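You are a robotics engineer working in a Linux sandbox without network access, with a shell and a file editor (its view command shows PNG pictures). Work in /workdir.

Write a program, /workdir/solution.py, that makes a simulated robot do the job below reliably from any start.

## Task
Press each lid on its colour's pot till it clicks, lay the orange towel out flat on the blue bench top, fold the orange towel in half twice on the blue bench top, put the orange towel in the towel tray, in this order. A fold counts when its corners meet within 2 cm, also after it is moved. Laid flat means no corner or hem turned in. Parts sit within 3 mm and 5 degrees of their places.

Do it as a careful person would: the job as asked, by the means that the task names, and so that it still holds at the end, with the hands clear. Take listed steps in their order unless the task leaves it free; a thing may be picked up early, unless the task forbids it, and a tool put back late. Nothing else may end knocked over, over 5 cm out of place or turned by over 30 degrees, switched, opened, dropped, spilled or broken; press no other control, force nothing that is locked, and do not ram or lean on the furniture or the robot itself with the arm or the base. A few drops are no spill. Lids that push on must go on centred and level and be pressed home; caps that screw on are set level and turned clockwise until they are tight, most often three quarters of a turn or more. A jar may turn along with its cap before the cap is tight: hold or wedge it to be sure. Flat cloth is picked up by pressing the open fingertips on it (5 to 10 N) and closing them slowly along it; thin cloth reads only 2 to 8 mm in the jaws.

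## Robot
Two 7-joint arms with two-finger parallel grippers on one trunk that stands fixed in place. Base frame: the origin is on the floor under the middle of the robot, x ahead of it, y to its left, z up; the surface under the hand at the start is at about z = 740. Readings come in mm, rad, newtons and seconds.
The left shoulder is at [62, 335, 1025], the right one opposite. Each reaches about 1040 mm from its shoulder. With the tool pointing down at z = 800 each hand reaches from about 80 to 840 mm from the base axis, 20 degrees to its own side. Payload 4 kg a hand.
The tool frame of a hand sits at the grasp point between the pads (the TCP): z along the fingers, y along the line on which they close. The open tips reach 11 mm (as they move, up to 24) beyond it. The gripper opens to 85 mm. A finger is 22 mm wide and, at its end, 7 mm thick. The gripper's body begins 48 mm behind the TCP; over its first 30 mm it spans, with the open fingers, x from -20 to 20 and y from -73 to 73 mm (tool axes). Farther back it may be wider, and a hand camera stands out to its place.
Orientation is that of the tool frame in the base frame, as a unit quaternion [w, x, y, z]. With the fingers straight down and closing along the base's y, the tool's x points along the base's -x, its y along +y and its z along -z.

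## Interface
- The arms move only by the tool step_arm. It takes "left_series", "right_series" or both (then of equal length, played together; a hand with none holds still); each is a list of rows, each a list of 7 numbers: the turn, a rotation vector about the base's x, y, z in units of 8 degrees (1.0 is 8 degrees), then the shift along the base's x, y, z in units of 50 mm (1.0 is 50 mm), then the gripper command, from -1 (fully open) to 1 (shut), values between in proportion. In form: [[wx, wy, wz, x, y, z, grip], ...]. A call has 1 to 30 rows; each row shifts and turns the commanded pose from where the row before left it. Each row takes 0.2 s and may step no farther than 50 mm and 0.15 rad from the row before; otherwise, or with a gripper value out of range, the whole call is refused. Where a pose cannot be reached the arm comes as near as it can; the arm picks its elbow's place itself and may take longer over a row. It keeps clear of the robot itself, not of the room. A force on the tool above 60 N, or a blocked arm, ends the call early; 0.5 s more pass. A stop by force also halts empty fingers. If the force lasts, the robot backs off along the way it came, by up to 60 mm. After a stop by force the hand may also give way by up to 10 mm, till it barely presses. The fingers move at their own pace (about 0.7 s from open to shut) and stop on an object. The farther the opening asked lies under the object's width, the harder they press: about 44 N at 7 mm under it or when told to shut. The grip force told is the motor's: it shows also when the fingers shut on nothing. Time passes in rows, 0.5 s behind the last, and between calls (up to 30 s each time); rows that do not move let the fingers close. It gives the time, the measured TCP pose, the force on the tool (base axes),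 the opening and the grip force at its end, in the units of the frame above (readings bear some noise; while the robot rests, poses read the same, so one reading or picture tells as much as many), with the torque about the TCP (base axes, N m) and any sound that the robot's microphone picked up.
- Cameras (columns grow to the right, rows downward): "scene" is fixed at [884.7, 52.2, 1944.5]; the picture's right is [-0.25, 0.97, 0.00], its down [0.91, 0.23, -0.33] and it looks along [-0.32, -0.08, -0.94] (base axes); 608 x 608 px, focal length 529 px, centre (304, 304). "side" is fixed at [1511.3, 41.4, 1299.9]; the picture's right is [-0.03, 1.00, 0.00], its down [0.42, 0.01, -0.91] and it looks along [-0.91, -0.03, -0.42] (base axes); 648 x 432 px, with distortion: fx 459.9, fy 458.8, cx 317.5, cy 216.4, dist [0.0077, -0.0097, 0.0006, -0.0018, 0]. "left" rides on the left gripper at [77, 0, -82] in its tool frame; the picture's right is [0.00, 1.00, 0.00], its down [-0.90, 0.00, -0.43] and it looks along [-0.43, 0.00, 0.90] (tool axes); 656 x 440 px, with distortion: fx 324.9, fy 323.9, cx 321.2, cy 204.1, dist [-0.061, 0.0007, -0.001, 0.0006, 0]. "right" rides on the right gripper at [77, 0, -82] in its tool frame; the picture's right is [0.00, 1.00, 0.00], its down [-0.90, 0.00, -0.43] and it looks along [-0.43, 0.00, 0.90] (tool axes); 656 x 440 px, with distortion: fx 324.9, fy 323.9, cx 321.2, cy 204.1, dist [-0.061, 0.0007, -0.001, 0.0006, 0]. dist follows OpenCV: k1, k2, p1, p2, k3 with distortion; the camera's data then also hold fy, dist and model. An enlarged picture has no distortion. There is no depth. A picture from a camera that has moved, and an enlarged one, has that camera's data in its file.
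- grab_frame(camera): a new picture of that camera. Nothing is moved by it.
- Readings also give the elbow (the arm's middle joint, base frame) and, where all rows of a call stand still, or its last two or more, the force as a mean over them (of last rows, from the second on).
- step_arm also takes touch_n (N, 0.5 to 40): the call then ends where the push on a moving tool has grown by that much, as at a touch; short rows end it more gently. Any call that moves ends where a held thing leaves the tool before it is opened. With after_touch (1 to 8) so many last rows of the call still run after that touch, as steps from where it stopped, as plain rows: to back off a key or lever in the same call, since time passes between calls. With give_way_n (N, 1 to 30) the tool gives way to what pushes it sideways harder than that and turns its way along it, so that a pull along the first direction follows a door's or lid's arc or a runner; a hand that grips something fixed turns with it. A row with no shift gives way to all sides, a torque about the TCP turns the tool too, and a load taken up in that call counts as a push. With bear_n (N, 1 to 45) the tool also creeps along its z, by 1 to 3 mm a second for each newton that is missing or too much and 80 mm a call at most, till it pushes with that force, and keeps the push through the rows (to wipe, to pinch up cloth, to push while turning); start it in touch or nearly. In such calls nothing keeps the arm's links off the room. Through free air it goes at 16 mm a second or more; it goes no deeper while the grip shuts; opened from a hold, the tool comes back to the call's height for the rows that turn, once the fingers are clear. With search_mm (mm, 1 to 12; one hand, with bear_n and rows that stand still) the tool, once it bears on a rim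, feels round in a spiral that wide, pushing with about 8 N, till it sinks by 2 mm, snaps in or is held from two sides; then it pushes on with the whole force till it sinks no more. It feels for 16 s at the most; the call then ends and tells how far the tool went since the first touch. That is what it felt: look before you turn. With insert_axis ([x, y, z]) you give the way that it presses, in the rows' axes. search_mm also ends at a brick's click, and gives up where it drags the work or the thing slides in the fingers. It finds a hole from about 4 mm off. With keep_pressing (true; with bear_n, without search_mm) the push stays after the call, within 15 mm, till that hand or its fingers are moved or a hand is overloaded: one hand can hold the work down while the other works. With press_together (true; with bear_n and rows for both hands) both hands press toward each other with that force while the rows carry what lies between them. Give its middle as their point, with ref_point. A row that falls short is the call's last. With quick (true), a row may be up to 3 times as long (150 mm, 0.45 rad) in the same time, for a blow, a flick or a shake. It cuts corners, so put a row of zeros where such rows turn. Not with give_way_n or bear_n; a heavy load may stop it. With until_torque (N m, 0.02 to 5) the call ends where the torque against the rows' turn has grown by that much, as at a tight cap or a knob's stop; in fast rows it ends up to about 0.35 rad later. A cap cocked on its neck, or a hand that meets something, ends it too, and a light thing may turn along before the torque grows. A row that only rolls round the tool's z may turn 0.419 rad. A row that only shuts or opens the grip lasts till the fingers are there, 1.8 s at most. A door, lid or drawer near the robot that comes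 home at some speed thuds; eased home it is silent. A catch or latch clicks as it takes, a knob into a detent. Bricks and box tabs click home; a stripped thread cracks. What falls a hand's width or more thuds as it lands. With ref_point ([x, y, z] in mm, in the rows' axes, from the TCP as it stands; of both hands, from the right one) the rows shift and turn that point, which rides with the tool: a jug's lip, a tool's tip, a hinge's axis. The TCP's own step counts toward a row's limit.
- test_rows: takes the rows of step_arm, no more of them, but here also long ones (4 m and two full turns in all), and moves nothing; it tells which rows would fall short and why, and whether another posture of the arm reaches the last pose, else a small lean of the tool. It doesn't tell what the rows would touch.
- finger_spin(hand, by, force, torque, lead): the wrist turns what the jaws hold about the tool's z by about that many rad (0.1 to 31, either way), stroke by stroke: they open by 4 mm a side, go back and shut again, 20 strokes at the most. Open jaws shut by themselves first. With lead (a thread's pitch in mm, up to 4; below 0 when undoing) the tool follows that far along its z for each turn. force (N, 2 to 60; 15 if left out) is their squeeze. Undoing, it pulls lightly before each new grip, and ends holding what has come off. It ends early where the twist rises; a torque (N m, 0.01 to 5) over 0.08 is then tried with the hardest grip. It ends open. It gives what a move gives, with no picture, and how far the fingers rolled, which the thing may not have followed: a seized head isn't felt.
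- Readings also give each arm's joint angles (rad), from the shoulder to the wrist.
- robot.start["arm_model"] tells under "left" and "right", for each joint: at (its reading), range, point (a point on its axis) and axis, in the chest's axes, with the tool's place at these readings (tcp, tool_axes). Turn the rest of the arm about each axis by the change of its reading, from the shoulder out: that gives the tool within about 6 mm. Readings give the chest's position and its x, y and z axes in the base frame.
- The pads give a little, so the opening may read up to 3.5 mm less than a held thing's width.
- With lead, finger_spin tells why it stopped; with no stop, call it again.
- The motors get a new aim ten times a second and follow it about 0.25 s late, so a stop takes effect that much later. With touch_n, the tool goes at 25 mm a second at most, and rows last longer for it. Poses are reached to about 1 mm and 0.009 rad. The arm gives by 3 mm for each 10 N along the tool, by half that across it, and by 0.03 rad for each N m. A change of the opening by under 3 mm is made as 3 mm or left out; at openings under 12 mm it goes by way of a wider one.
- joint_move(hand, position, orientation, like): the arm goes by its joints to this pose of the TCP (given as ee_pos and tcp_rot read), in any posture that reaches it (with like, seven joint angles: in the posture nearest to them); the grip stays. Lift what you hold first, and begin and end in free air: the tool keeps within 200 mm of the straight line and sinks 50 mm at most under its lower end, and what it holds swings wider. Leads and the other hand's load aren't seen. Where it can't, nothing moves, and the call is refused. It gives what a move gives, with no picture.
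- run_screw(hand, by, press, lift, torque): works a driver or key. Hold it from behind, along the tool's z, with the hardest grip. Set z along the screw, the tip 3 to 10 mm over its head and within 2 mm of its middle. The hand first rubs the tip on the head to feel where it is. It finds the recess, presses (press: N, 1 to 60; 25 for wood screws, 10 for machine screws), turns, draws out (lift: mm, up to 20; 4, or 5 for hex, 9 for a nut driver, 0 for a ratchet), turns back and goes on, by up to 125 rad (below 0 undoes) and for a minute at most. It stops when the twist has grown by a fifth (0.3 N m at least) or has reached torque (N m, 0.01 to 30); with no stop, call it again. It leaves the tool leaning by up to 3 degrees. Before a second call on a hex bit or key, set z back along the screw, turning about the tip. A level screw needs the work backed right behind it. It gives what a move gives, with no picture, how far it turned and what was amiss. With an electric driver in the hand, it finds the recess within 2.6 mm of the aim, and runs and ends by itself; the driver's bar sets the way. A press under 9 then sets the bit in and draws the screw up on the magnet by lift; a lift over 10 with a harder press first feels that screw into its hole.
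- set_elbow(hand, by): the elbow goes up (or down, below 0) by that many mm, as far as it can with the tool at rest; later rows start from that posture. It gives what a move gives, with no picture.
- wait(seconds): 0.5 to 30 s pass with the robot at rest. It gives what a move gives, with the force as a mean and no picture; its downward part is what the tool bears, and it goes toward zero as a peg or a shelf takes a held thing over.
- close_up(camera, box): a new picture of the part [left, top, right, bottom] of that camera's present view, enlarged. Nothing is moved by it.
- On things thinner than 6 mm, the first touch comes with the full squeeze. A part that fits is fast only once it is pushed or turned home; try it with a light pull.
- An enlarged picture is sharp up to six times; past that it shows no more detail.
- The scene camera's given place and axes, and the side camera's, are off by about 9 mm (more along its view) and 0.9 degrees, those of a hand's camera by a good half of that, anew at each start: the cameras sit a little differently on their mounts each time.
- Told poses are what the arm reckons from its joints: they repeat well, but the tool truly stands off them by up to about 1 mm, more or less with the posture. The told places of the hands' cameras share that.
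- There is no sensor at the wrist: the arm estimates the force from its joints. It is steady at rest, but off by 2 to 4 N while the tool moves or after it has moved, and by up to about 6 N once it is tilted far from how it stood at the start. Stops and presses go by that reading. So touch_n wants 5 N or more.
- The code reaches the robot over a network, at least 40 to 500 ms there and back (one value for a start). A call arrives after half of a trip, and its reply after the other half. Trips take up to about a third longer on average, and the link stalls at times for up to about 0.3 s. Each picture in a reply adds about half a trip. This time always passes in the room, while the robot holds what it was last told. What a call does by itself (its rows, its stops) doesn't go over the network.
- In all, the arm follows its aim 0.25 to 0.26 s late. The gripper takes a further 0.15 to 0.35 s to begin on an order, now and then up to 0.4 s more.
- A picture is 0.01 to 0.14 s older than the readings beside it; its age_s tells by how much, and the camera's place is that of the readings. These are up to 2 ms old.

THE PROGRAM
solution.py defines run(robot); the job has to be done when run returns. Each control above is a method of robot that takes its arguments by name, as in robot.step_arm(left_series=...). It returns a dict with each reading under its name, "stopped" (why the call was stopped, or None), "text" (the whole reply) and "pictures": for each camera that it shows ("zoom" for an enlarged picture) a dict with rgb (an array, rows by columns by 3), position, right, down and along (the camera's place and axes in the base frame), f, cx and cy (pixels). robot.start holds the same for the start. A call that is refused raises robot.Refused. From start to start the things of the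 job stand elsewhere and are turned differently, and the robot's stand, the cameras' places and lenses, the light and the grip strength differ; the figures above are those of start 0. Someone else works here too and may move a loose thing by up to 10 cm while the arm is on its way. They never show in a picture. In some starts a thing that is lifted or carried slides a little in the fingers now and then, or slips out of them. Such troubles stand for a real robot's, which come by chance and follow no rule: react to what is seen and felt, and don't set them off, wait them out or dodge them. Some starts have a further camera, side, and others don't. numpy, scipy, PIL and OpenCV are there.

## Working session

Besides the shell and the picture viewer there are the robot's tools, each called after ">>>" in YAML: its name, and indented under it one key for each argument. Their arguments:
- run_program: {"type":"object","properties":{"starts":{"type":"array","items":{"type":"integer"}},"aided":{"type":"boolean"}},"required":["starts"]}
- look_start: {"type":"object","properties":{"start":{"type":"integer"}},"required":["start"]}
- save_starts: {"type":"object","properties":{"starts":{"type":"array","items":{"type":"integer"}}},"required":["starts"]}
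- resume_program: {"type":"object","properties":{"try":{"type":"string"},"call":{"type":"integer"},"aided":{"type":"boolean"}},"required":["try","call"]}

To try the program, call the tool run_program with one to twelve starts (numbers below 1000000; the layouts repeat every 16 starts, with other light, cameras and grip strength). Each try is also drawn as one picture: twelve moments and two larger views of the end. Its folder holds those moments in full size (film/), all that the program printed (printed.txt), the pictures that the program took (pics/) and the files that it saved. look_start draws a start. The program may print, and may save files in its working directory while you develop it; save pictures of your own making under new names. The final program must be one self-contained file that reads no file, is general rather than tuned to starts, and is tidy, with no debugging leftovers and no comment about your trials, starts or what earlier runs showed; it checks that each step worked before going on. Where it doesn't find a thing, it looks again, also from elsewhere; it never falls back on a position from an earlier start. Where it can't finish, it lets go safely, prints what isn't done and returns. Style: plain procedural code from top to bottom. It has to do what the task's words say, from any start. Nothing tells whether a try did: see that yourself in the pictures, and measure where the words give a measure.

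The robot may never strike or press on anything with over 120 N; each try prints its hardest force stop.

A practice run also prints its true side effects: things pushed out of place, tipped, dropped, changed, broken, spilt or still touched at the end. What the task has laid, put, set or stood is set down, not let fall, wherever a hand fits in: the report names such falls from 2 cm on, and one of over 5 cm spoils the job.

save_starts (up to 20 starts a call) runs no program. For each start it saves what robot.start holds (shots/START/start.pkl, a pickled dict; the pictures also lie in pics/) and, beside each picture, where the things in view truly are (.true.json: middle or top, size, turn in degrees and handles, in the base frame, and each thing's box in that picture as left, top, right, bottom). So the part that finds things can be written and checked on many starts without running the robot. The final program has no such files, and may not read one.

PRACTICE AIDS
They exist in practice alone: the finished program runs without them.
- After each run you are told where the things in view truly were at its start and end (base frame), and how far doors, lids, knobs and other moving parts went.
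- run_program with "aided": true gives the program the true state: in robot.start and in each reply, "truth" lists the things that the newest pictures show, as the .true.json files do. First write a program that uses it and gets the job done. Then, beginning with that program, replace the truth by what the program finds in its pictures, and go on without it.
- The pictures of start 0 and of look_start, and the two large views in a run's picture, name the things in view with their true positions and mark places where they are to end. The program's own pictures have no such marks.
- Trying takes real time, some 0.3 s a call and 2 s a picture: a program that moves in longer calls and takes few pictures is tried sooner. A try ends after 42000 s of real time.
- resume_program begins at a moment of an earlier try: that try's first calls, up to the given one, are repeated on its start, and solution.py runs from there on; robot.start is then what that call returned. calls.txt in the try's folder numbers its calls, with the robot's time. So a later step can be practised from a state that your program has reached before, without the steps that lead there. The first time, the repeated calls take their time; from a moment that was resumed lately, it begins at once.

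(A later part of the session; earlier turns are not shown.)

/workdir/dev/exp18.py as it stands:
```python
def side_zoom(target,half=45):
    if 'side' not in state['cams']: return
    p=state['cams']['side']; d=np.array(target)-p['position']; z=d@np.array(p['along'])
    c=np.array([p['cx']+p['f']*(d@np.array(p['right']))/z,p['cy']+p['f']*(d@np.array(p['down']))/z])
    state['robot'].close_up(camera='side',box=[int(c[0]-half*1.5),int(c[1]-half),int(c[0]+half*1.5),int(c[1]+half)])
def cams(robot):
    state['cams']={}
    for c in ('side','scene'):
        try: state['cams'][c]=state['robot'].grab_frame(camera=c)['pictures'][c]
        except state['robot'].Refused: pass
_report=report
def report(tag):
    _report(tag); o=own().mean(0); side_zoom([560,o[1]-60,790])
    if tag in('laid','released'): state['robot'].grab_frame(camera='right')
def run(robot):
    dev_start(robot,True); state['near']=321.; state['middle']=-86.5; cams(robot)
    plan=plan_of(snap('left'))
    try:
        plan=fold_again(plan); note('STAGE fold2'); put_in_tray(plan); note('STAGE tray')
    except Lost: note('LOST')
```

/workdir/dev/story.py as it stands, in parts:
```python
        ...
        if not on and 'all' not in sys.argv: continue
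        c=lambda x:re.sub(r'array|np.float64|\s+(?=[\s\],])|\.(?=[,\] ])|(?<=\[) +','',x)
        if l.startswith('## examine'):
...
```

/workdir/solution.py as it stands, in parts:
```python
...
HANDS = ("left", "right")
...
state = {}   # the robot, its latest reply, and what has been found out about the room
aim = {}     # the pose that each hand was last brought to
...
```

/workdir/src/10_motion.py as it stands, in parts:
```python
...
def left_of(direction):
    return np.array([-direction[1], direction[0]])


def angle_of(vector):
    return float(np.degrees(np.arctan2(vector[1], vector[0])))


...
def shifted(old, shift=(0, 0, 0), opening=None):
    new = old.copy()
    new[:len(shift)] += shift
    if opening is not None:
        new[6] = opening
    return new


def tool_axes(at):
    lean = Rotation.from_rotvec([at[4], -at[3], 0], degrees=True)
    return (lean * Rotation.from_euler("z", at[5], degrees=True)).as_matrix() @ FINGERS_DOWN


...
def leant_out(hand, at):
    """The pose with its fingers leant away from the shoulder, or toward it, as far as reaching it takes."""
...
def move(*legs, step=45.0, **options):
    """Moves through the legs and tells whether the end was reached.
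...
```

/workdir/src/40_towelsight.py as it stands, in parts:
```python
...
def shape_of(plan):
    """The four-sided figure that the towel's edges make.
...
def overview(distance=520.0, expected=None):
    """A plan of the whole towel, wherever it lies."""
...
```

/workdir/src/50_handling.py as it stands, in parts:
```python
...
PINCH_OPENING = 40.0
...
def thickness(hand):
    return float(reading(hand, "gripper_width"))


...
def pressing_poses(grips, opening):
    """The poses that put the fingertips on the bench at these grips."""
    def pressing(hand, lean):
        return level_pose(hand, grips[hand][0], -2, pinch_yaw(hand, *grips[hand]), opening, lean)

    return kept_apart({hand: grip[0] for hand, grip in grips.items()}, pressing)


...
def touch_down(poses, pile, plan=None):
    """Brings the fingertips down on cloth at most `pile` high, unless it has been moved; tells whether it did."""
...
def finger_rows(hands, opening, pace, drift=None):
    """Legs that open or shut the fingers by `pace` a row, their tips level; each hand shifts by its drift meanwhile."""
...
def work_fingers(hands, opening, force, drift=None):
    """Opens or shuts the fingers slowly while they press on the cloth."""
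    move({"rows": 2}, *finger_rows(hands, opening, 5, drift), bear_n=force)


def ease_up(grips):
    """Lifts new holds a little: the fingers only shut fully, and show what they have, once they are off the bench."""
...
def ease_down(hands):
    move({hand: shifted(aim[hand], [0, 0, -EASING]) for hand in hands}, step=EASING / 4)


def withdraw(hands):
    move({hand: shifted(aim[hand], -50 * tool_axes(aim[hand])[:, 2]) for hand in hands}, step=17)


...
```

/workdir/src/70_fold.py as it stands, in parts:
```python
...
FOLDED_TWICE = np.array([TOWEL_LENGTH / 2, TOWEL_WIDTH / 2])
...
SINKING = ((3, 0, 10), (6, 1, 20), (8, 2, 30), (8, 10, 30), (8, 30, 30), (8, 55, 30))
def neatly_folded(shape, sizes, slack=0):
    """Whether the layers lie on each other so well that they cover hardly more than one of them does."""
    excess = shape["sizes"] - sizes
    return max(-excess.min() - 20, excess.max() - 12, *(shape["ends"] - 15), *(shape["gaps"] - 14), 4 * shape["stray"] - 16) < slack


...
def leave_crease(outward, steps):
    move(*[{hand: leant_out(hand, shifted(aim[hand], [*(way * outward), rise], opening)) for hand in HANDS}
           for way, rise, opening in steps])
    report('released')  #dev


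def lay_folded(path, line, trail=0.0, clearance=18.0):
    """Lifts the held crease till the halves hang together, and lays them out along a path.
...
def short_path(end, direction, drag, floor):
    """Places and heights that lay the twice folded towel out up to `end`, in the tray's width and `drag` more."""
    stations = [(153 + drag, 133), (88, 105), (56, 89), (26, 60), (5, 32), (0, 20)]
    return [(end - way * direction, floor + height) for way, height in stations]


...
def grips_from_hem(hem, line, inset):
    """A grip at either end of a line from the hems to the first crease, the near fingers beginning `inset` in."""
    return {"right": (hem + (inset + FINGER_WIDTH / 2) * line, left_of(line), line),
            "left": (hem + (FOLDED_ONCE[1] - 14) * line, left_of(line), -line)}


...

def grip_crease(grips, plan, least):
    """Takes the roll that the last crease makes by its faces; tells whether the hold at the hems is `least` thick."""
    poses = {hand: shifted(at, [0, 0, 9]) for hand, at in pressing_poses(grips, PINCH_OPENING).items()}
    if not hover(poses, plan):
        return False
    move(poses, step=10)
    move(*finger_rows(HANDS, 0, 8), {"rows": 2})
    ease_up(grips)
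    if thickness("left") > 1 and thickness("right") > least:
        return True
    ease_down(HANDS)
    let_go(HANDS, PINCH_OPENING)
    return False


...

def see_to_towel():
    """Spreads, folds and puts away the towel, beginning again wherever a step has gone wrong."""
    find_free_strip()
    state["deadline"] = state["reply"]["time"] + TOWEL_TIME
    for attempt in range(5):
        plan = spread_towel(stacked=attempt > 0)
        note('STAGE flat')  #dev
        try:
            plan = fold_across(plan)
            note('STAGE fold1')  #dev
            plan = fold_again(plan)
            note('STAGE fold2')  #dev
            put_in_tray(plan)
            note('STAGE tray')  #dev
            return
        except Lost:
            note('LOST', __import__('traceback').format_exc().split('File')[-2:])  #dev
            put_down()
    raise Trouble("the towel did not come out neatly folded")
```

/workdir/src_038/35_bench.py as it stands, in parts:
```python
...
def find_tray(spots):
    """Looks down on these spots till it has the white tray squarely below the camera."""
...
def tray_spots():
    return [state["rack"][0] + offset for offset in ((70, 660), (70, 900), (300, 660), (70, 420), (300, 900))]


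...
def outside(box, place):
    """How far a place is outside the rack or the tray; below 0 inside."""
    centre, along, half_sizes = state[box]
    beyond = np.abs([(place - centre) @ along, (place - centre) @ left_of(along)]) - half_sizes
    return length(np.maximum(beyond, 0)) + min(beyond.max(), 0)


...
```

View /workdir/v/a.png

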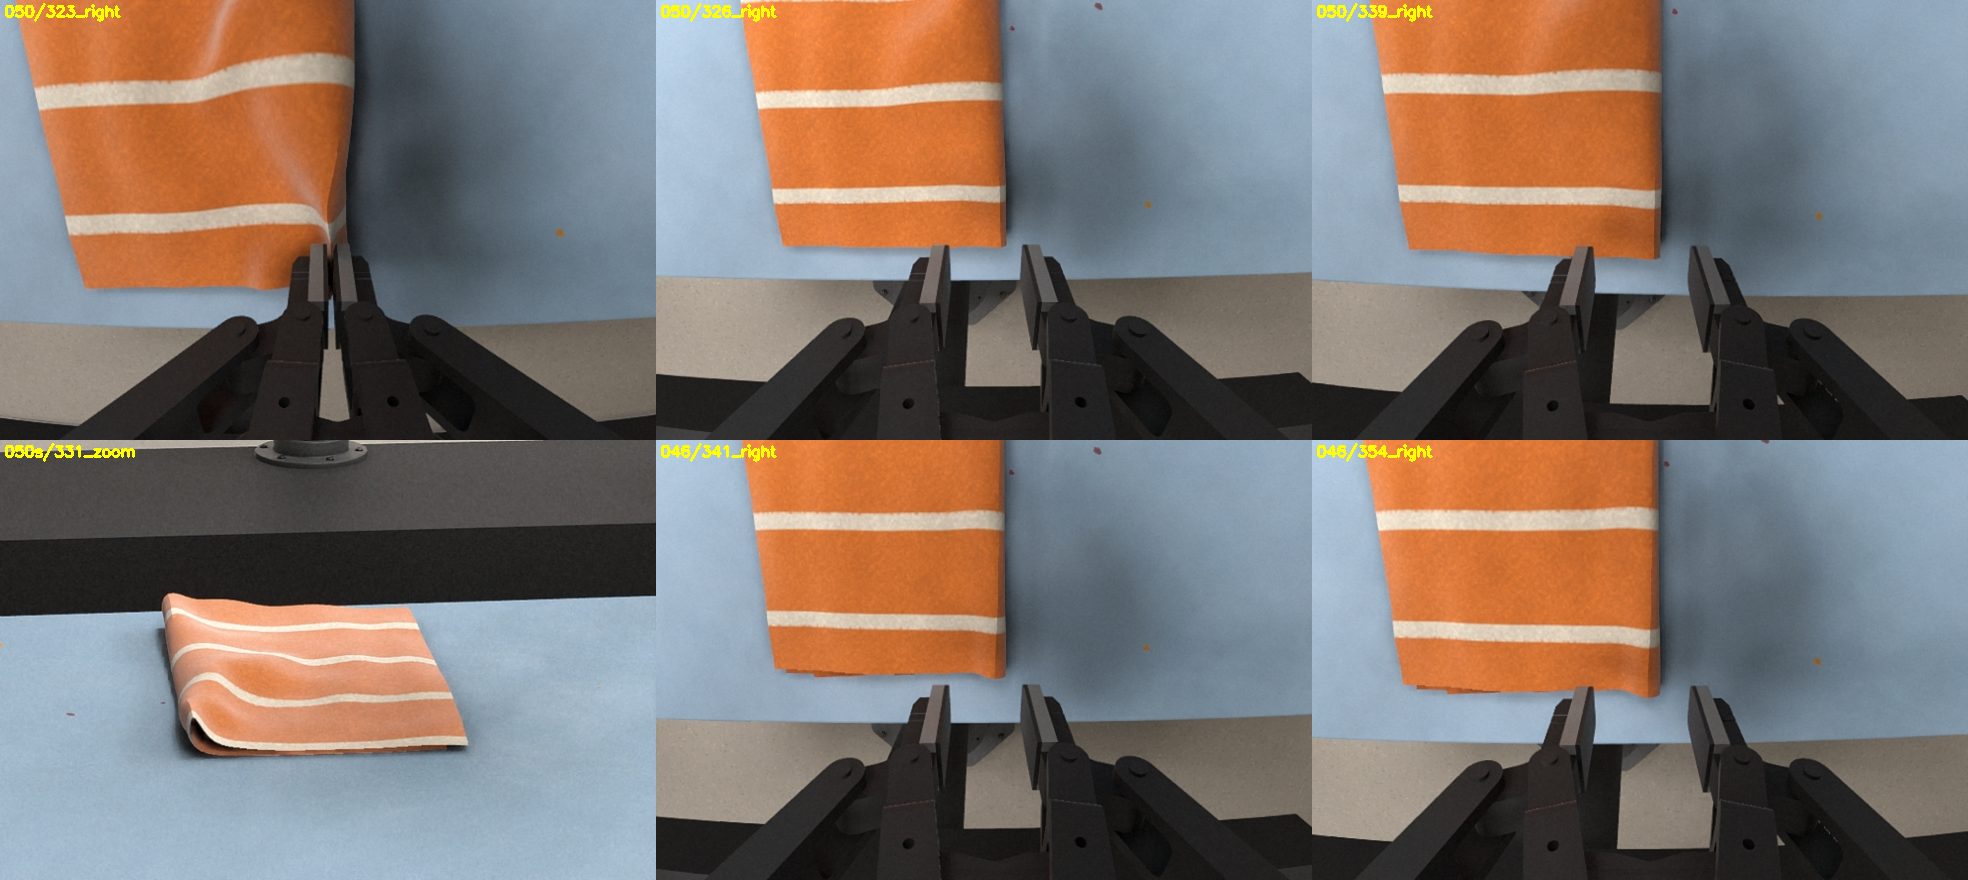

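```bash
cd /workdir; python3 - <<'E'
p='src/70_fold.py'; s=open(p).read()
a=s.index('def grip_crease'); b=s.index('def see_to_towel')
s=s[:a]+'''def grip_crease(grips, plan, inward, least):
    """Holds the towel down beside its last crease with one finger, and sweeps the crease against it with the other.

    Tells whether the hold at the hems is `least` thick, as it is when it has the inner layers too.
    """
    poses = {hand: shifted(at, [0, 0, 0, *(4 * inward)]) for hand, at in pressing_poses(grips, PINCH_OPENING).items()}
    if not touch_down(poses, 12, plan):
        return False
    report('down')  #dev
    work_fingers(HANDS, 0, 7, {hand: 18 * inward for hand in HANDS})
    ease_up(grips)
    report('eased')  #dev
    if thickness("left") > 1 and thickness("right") > least:
        return True
    ease_down(HANDS)
    move(*finger_rows(HANDS, PINCH_OPENING, 8, {hand: -18 * inward for hand in HANDS}), {"rows": 2})
    withdraw(HANDS)
    return False


def put_in_tray(plan):
    """Takes the folded towel by its last crease into the tray, and checks that it lies there as neatly."""
    find_tray([state["tray"][0]] + tray_spots())
    centre, along, _ = state["tray"]
    for count, (depth, least) in enumerate(((0, 3.3), (5, 3.3), (0, 2.7), (8, 2.7))):
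        shape = shape_of(plan)
        if not neatly_folded(shape, FOLDED_TWICE, 8 if count else 0):
            break
        line, inward = shape["along"], left_of(shape["along"])
        end = shape["centre"] - shape["sizes"][0] / 2 * line - (shape["sizes"][1] / 2 - depth) * inward
        if grip_crease(grips_from_hem(end, line, 2), plan, inward, least):
            lay_folded(short_path(centre - 68 * left_of(along), -left_of(along), 0, 4), angle_of(along), 35, 50)
            leave_crease(-left_of(along), SINKING)
            move({hand: leant_out(hand, shifted(aim[hand], -110 * tool_axes(aim[hand])[:, 2])) for hand in HANDS})
            shape = shape_of(overview(400, centre))
            if neatly_folded(shape, FOLDED_TWICE, 2) and max(outside("tray", corner) for corner in shape["corners"]) < 0:
                return
            break
        plan = overview(400, shape["centre"])
    raise Lost


'''+s[b:]
open(p,'w').write(s)
E
python3 build.py dev/common.py dev/exp18.py
```

```text
1638 lines
```

>>> resume_program:
  try: "038_start105"
  call: 248
  aided: true

```text
start 105: the program ran to its end; ended at 491 s after 44 calls; force stops 0; side effects: none; picture: runs/051_start105/film.png
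truly, at the start (base frame, mm): red pot lid middle [569.0, -550.0, 746.0], turned 15.0 degrees; yellow pot lid middle [754.0, -382.0, 746.0], turned 174.0 degrees; green pot lid middle [707.0, -514.0, 746.0], turned -136.0 degrees; purple pot lid middle [472.0, -515.0, 746.0], turned 153.0 degrees; orange towel middle [623.0, -16.0, 758.0], its own corners [[634.0, -37.0, 741.0], [691.0, -107.0, 758.0], [699.0, -28.0, 741.0], [551.0, 97.0, 741.0]], 29% lying open; blue bench top top [680.0, -100.0, 740.0], turned -90.0 degrees; tray top [592.0, 329.0, 744.0], turned -95.0 degrees
truly, at the end (base frame, mm): red pot lid middle [406.0, -400.0, 783.0], turned 26.0 degrees; yellow pot lid middle [482.0, -400.0, 783.0], turned 169.0 degrees; green pot lid middle [558.0, -400.0, 783.0], turned -128.0 degrees; purple pot lid middle [634.0, -400.0, 783.0], turned 171.0 degrees; orange towel middle [456.0, -50.0, 745.0], its own corners [[353.0, 24.0, 743.0], [358.0, 29.0, 743.0], [350.0, 22.0, 746.0], [351.0, 5.0, 741.0]], 26% lying open; blue bench top top [680.0, -100.0, 740.0], turned -90.0 degrees; tray top [592.0, 329.0, 744.0], turned -95.0 degrees; towel tray middle [592.0, 329.0, 757.0], turned -95.0 degrees
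```

```bash
cd /workdir; grep -h "REPORT\|shape\|pinched\|drawn\|STAGE\|LOST\|!!" runs/051_start105/trace.txt | cut -c1-220; ls runs/051_start105/pics | grep -v json | tr '\n' ' '
```

```text
## shape [464. -88.] -90 [292.1 208. ] [3.4 0.2] [1.5 0.2 3.  6.5] 1.3
     !! stopped in row 4 (right hand): the force on the tool changed by as much as was asked; the commanded pose now lies on the row's line, as far along as the tool got
## pinched right [372. -88.] w 3.6 g 3.1 lean 10 twist 180
## drawn in [359.35195483 -87.92543946] 2 [17.8 17.9]
## REPORT lifted hems 250 246 sides 7 5 diag 253 243 top 783.0 open 0.47 [[344, -214, 1], [346, 36, 1], [343, 39, 3], [343, -207, 3]]
     !! stopped in row 5 (left hand): the force on the tool changed by as much as was asked; the commanded pose now lies on the row's line, as far along as the tool got
## pinched left [558. -87.] w 4.7 g 5.2 lean 0 twist 0
## REPORT hanging hems 18 26 sides 19 8 diag 20 27 top 907.0 open 0.08 [[357, 66, 13], [359, 84, 12], [355, 85, 19], [368, 64, 28]]
## REPORT laid hems 6 18 sides 19 11 diag 5 25 top 777.0 open 0.24 [[352, 22, 3], [356, 27, 2], [348, 20, 6], [351, 3, 1]]
## REPORT released hems 7 18 sides 19 11 diag 5 25 top 764.0 open 0.26 [[353, 24, 3], [358, 29, 3], [350, 22, 6], [351, 5, 1]]
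## REPORT overview hems 7 18 sides 19 11 diag 5 25 top 764.0 open 0.26 [[353, 24, 3], [358, 29, 3], [350, 22, 6], [351, 5, 1]]
## STAGE fold2
## shape [455. -50.] 1 [207.7 146.8] [ 7.8 15. ] [1.3 6.3 2.1 1.7] 1.8
## LOST
288_left.png 289_side.png 290_scene.png 292_left.png 296_right.png 298_left.png 300_right.png 309_right.png 310_zoom.png 318_zoom.png 322_zoom.png 323_right.png 325_zoom.png 326_right.png 330_left.png 331_zoom.png 334_left.png 
```

```bash
cd /workdir; python3 - <<'E'
import cv2,numpy as np
fs=['051_start105/pics/330_left','051_start105/pics/326_right','051_start105/pics/331_zoom']
ims=[cv2.resize(cv2.imread(f'runs/{f}.png'),(656,440)) for f in fs]
cv2.imwrite('v/a.png',np.hstack(ims))
E
```

```text
(no output)
```

View /workdir/v/a.png

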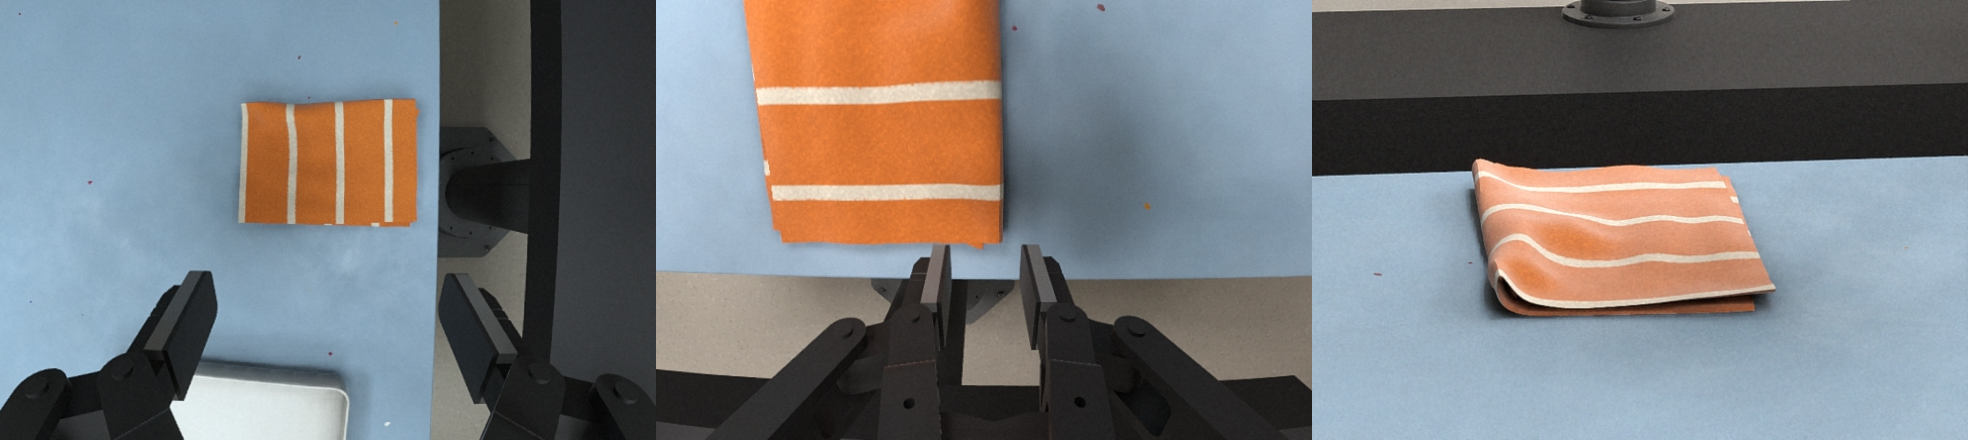

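```bash
cd /workdir; for r in 106 110 103; do grep -h "shape\|STAGE" runs/038_start$r/trace.txt | tail -5 | cut -c1-150; done
sed -i 's/\*(shape\["ends"\] - 15)/*(shape["ends"] - 21)/' src/70_fold.py; grep -n 'shape\["ends"\]' src/70_fold.py; python3 build.py dev/common.py dev/exp18.py
```

```text
## STAGE fold1
## shape [510. -95.] -89 [291.5 215.7] [2.1 2.7] [0.8 0.6 3.6 1.1] 1.2
## STAGE fold2
## shape [502. -74.] 1 [215.7 159.5] [ 6.1 22.3] [ 2.8 21.4  4.8  1. ] 3.1
## shape [502. -73.] 1 [215.2 157.3] [ 1.1 23.6] [ 9.1 20.6  4.8  0.8] 4.4
## STAGE fold1
## shape [ 473. -121.] 87 [292.9 216.5] [5.1 2.6] [2.9 6.3 1.9 9.4] 1.4
## STAGE fold2
## shape [ 470. -106.] 0 [215.1 160.1] [17.  18.6] [ 1.7 21.4  3.9  2.3] 4.2
## shape [ 468. -107.] 0 [212.7 157.1] [18.5 16.1] [ 3.  21.1  4.7  5.7] 4.2
## shape [469.  -8.] 1 [211.2 152.5] [1.7 3.8] [4.3 2.7 0.3 2.5] 1.2
## shape [470.  -7.] -1 [211.6 154.4] [8.6 4.7] [4.7 9.9 5.2 4.3] 1.3
## shape [470.  -7.] -1 [211.6 154.6] [8.8 5.3] [ 3.9 10.1  5.1  4.1] 1.2
## shape [470.  -7.] -1 [211.4 154.3] [8.8 5. ] [ 3.8 10.   4.9  4.2] 1.4
## shape [469.  -8.] 0 [208.9 152.5] [11.5  4.9] [4.4 9.8 5.7 5.3] 1.5
18:    return max(-excess.min() - 20, excess.max() - 12, *(shape["ends"] - 21), *(shape["gaps"] - 14), 4 * shape["stray"] - 16) < slack
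1638 lines
```

>>> resume_program:
  try: "038_start105"
  call: 248
  aided: true

```text
start 105: the program ran to its end; ended at 566 s after 92 calls; force stops 0; side effects: none; picture: runs/052_start105/film.png
truly, at the start (base frame, mm): red pot lid middle [569.0, -550.0, 746.0], turned 15.0 degrees; yellow pot lid middle [754.0, -382.0, 746.0], turned 174.0 degrees; green pot lid middle [707.0, -514.0, 746.0], turned -136.0 degrees; purple pot lid middle [472.0, -515.0, 746.0], turned 153.0 degrees; orange towel middle [623.0, -16.0, 758.0], its own corners [[634.0, -37.0, 741.0], [691.0, -107.0, 758.0], [699.0, -28.0, 741.0], [551.0, 97.0, 741.0]], 29% lying open; blue bench top top [680.0, -100.0, 740.0], turned -90.0 degrees; tray top [592.0, 329.0, 744.0], turned -95.0 degrees
truly, at the end (base frame, mm): red pot lid middle [406.0, -400.0, 783.0], turned 26.0 degrees; yellow pot lid middle [482.0, -400.0, 783.0], turned 169.0 degrees; green pot lid middle [558.0, -400.0, 783.0], turned -128.0 degrees; purple pot lid middle [634.0, -400.0, 783.0], turned 171.0 degrees; orange towel middle [588.0, 319.0, 748.0], its own corners [[491.0, 401.0, 751.0], [496.0, 402.0, 751.0], [477.0, 380.0, 750.0], [486.0, 385.0, 750.0]], 27% lying open; blue bench top top [680.0, -100.0, 740.0], turned -90.0 degrees; tray top [592.0, 329.0, 744.0], turned -95.0 degrees; towel tray middle [592.0, 329.0, 757.0], turned -95.0 degrees
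```

```bash
cd /workdir; grep -h "REPORT\|shape\|pinched\|drawn\|STAGE\|LOST\|!!" runs/052_start105/trace.txt | cut -c1-220; ls runs/052_start105/pics | grep -v json | tr '\n' ' '
```

```text
## shape [464. -88.] -90 [292.1 208. ] [3.4 0.4] [1.5 0.2 3.  6.5] 1.3
     !! stopped in row 4 (right hand): the force on the tool changed by as much as was asked; the commanded pose now lies on the row's line, as far along as the tool got
## pinched right [372. -88.] w 2.9 g 31.7 lean 10 twist -180
## drawn in [359.3614706  -87.92173149] 2 [19.8 18.9]
## REPORT lifted hems 248 243 sides 8 5 diag 251 240 top 783.0 open 0.47 [[344, -214, 1], [345, 34, 1], [342, 37, 3], [343, -206, 2]]
## pinched left [558. -88.] w 4.0 g 9.0 lean 0 twist 0
## REPORT hanging hems 18 30 sides 15 11 diag 21 25 top 907.0 open 0.09 [[348, 53, 24], [360, 66, 23], [352, 74, 23], [353, 47, 37]]
## REPORT laid hems 5 19 sides 18 7 diag 3 21 top 778.0 open 0.24 [[351, 20, 3], [356, 22, 3], [349, 21, 5], [350, 2, 2]]
## REPORT released hems 6 19 sides 17 8 diag 4 21 top 763.0 open 0.26 [[351, 19, 3], [356, 22, 3], [349, 21, 6], [349, 2, 2]]
## REPORT overview hems 6 19 sides 17 8 diag 4 21 top 763.0 open 0.26 [[351, 19, 3], [356, 22, 3], [349, 21, 6], [349, 2, 2]]
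## STAGE fold2
## shape [454. -51.] 2 [207.7 145.3] [5.9 6.7] [3.1 2.1 1.9 2.3] 2.0
     !! stopped in row 4 (right hand): the force on the tool changed by as much as was asked; the commanded pose now lies on the row's line, as far along as the tool got
## REPORT down hems 5 19 sides 18 7 diag 3 21 top 760.0 open 0.26 [[351, 20, 3], [356, 22, 3], [350, 21, 6], [349, 2, 2]]
## pinched right [ 366. -127.] w 2.5 g 31.9 lean 11 twist 180
## pinched left [ 552. -121.] w 4.0 g 32.2 lean 4 twist 0
## REPORT eased hems 4 16 sides 18 9 diag 6 21 top 770.0 open 0.24 [[351, 27, 3], [355, 29, 3], [348, 24, 7], [349, 9, 2]]
## REPORT overview hems 4 8 sides 17 22 diag 18 20 top 761.0 open 0.27 [[353, 36, 4], [357, 38, 4], [343, 21, 6], [350, 19, 2]]
## shape [450. -43.] 0 [210.  152.4] [ 0.6 18.4] [ 2.9 11.8  4.8  0.5] 1.2
     !! stopped in row 4 (right hand): the force on the tool changed by as much as was asked; the commanded pose now lies on the row's line, as far along as the tool got
## REPORT down hems 5 8 sides 17 23 diag 18 21 top 761.0 open 0.27 [[353, 36, 4], [357, 39, 4], [343, 21, 6], [350, 19, 2]]
## pinched right [ 359. -115.] w 4.3 g 8.3 lean 11 twist -180
## pinched left [ 545. -113.] w 4.0 g 31.7 lean 4 twist 0
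## REPORT eased hems 4 9 sides 17 22 diag 19 20 top 772.0 open 0.25 [[346, 37, 4], [349, 39, 4], [336, 21, 6], [344, 20, 2]]
## REPORT hanging hems 4 23 sides 18 29 diag 30 16 top 948.0 open 0.06 [[488, 433, 61], [492, 433, 63], [481, 443, 88], [491, 426, 77]]
## REPORT laid hems 5 9 sides 18 29 diag 25 21 top 782.0 open 0.25 [[491, 402, 10], [496, 403, 10], [477, 381, 9], [485, 385, 8]]
## REPORT released hems 5 10 sides 17 29 diag 25 20 top 769.0 open 0.27 [[491, 401, 11], [496, 402, 11], [477, 380, 10], [486, 385, 10]]
## REPORT overview hems 5 10 sides 17 29 diag 25 20 top 769.0 open 0.27 [[491, 401, 11], [496, 402, 11], [477, 380, 10], [486, 385, 10]]
## shape [583. 317.] -3 [211.9 153.9] [ 0.6 10.3] [ 2.  14.4  2.7  1.1] 1.6
## STAGE tray
288_left.png 289_side.png 290_scene.png 292_left.png 296_right.png 298_left.png 300_right.png 309_right.png 310_zoom.png 318_zoom.png 322_zoom.png 323_right.png 325_zoom.png 326_right.png 330_left.png 331_zoom.png 334_left.png 339_right.png 341_left.png 344_zoom.png 347_zoom.png 354_left.png 355_zoom.png 360_right.png 362_left.png 365_zoom.png 368_zoom.png 371_zoom.png 374_zoom.png 375_right.png 377_zoom.png 378_right.png 384_left.png 385_zoom.png 
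```

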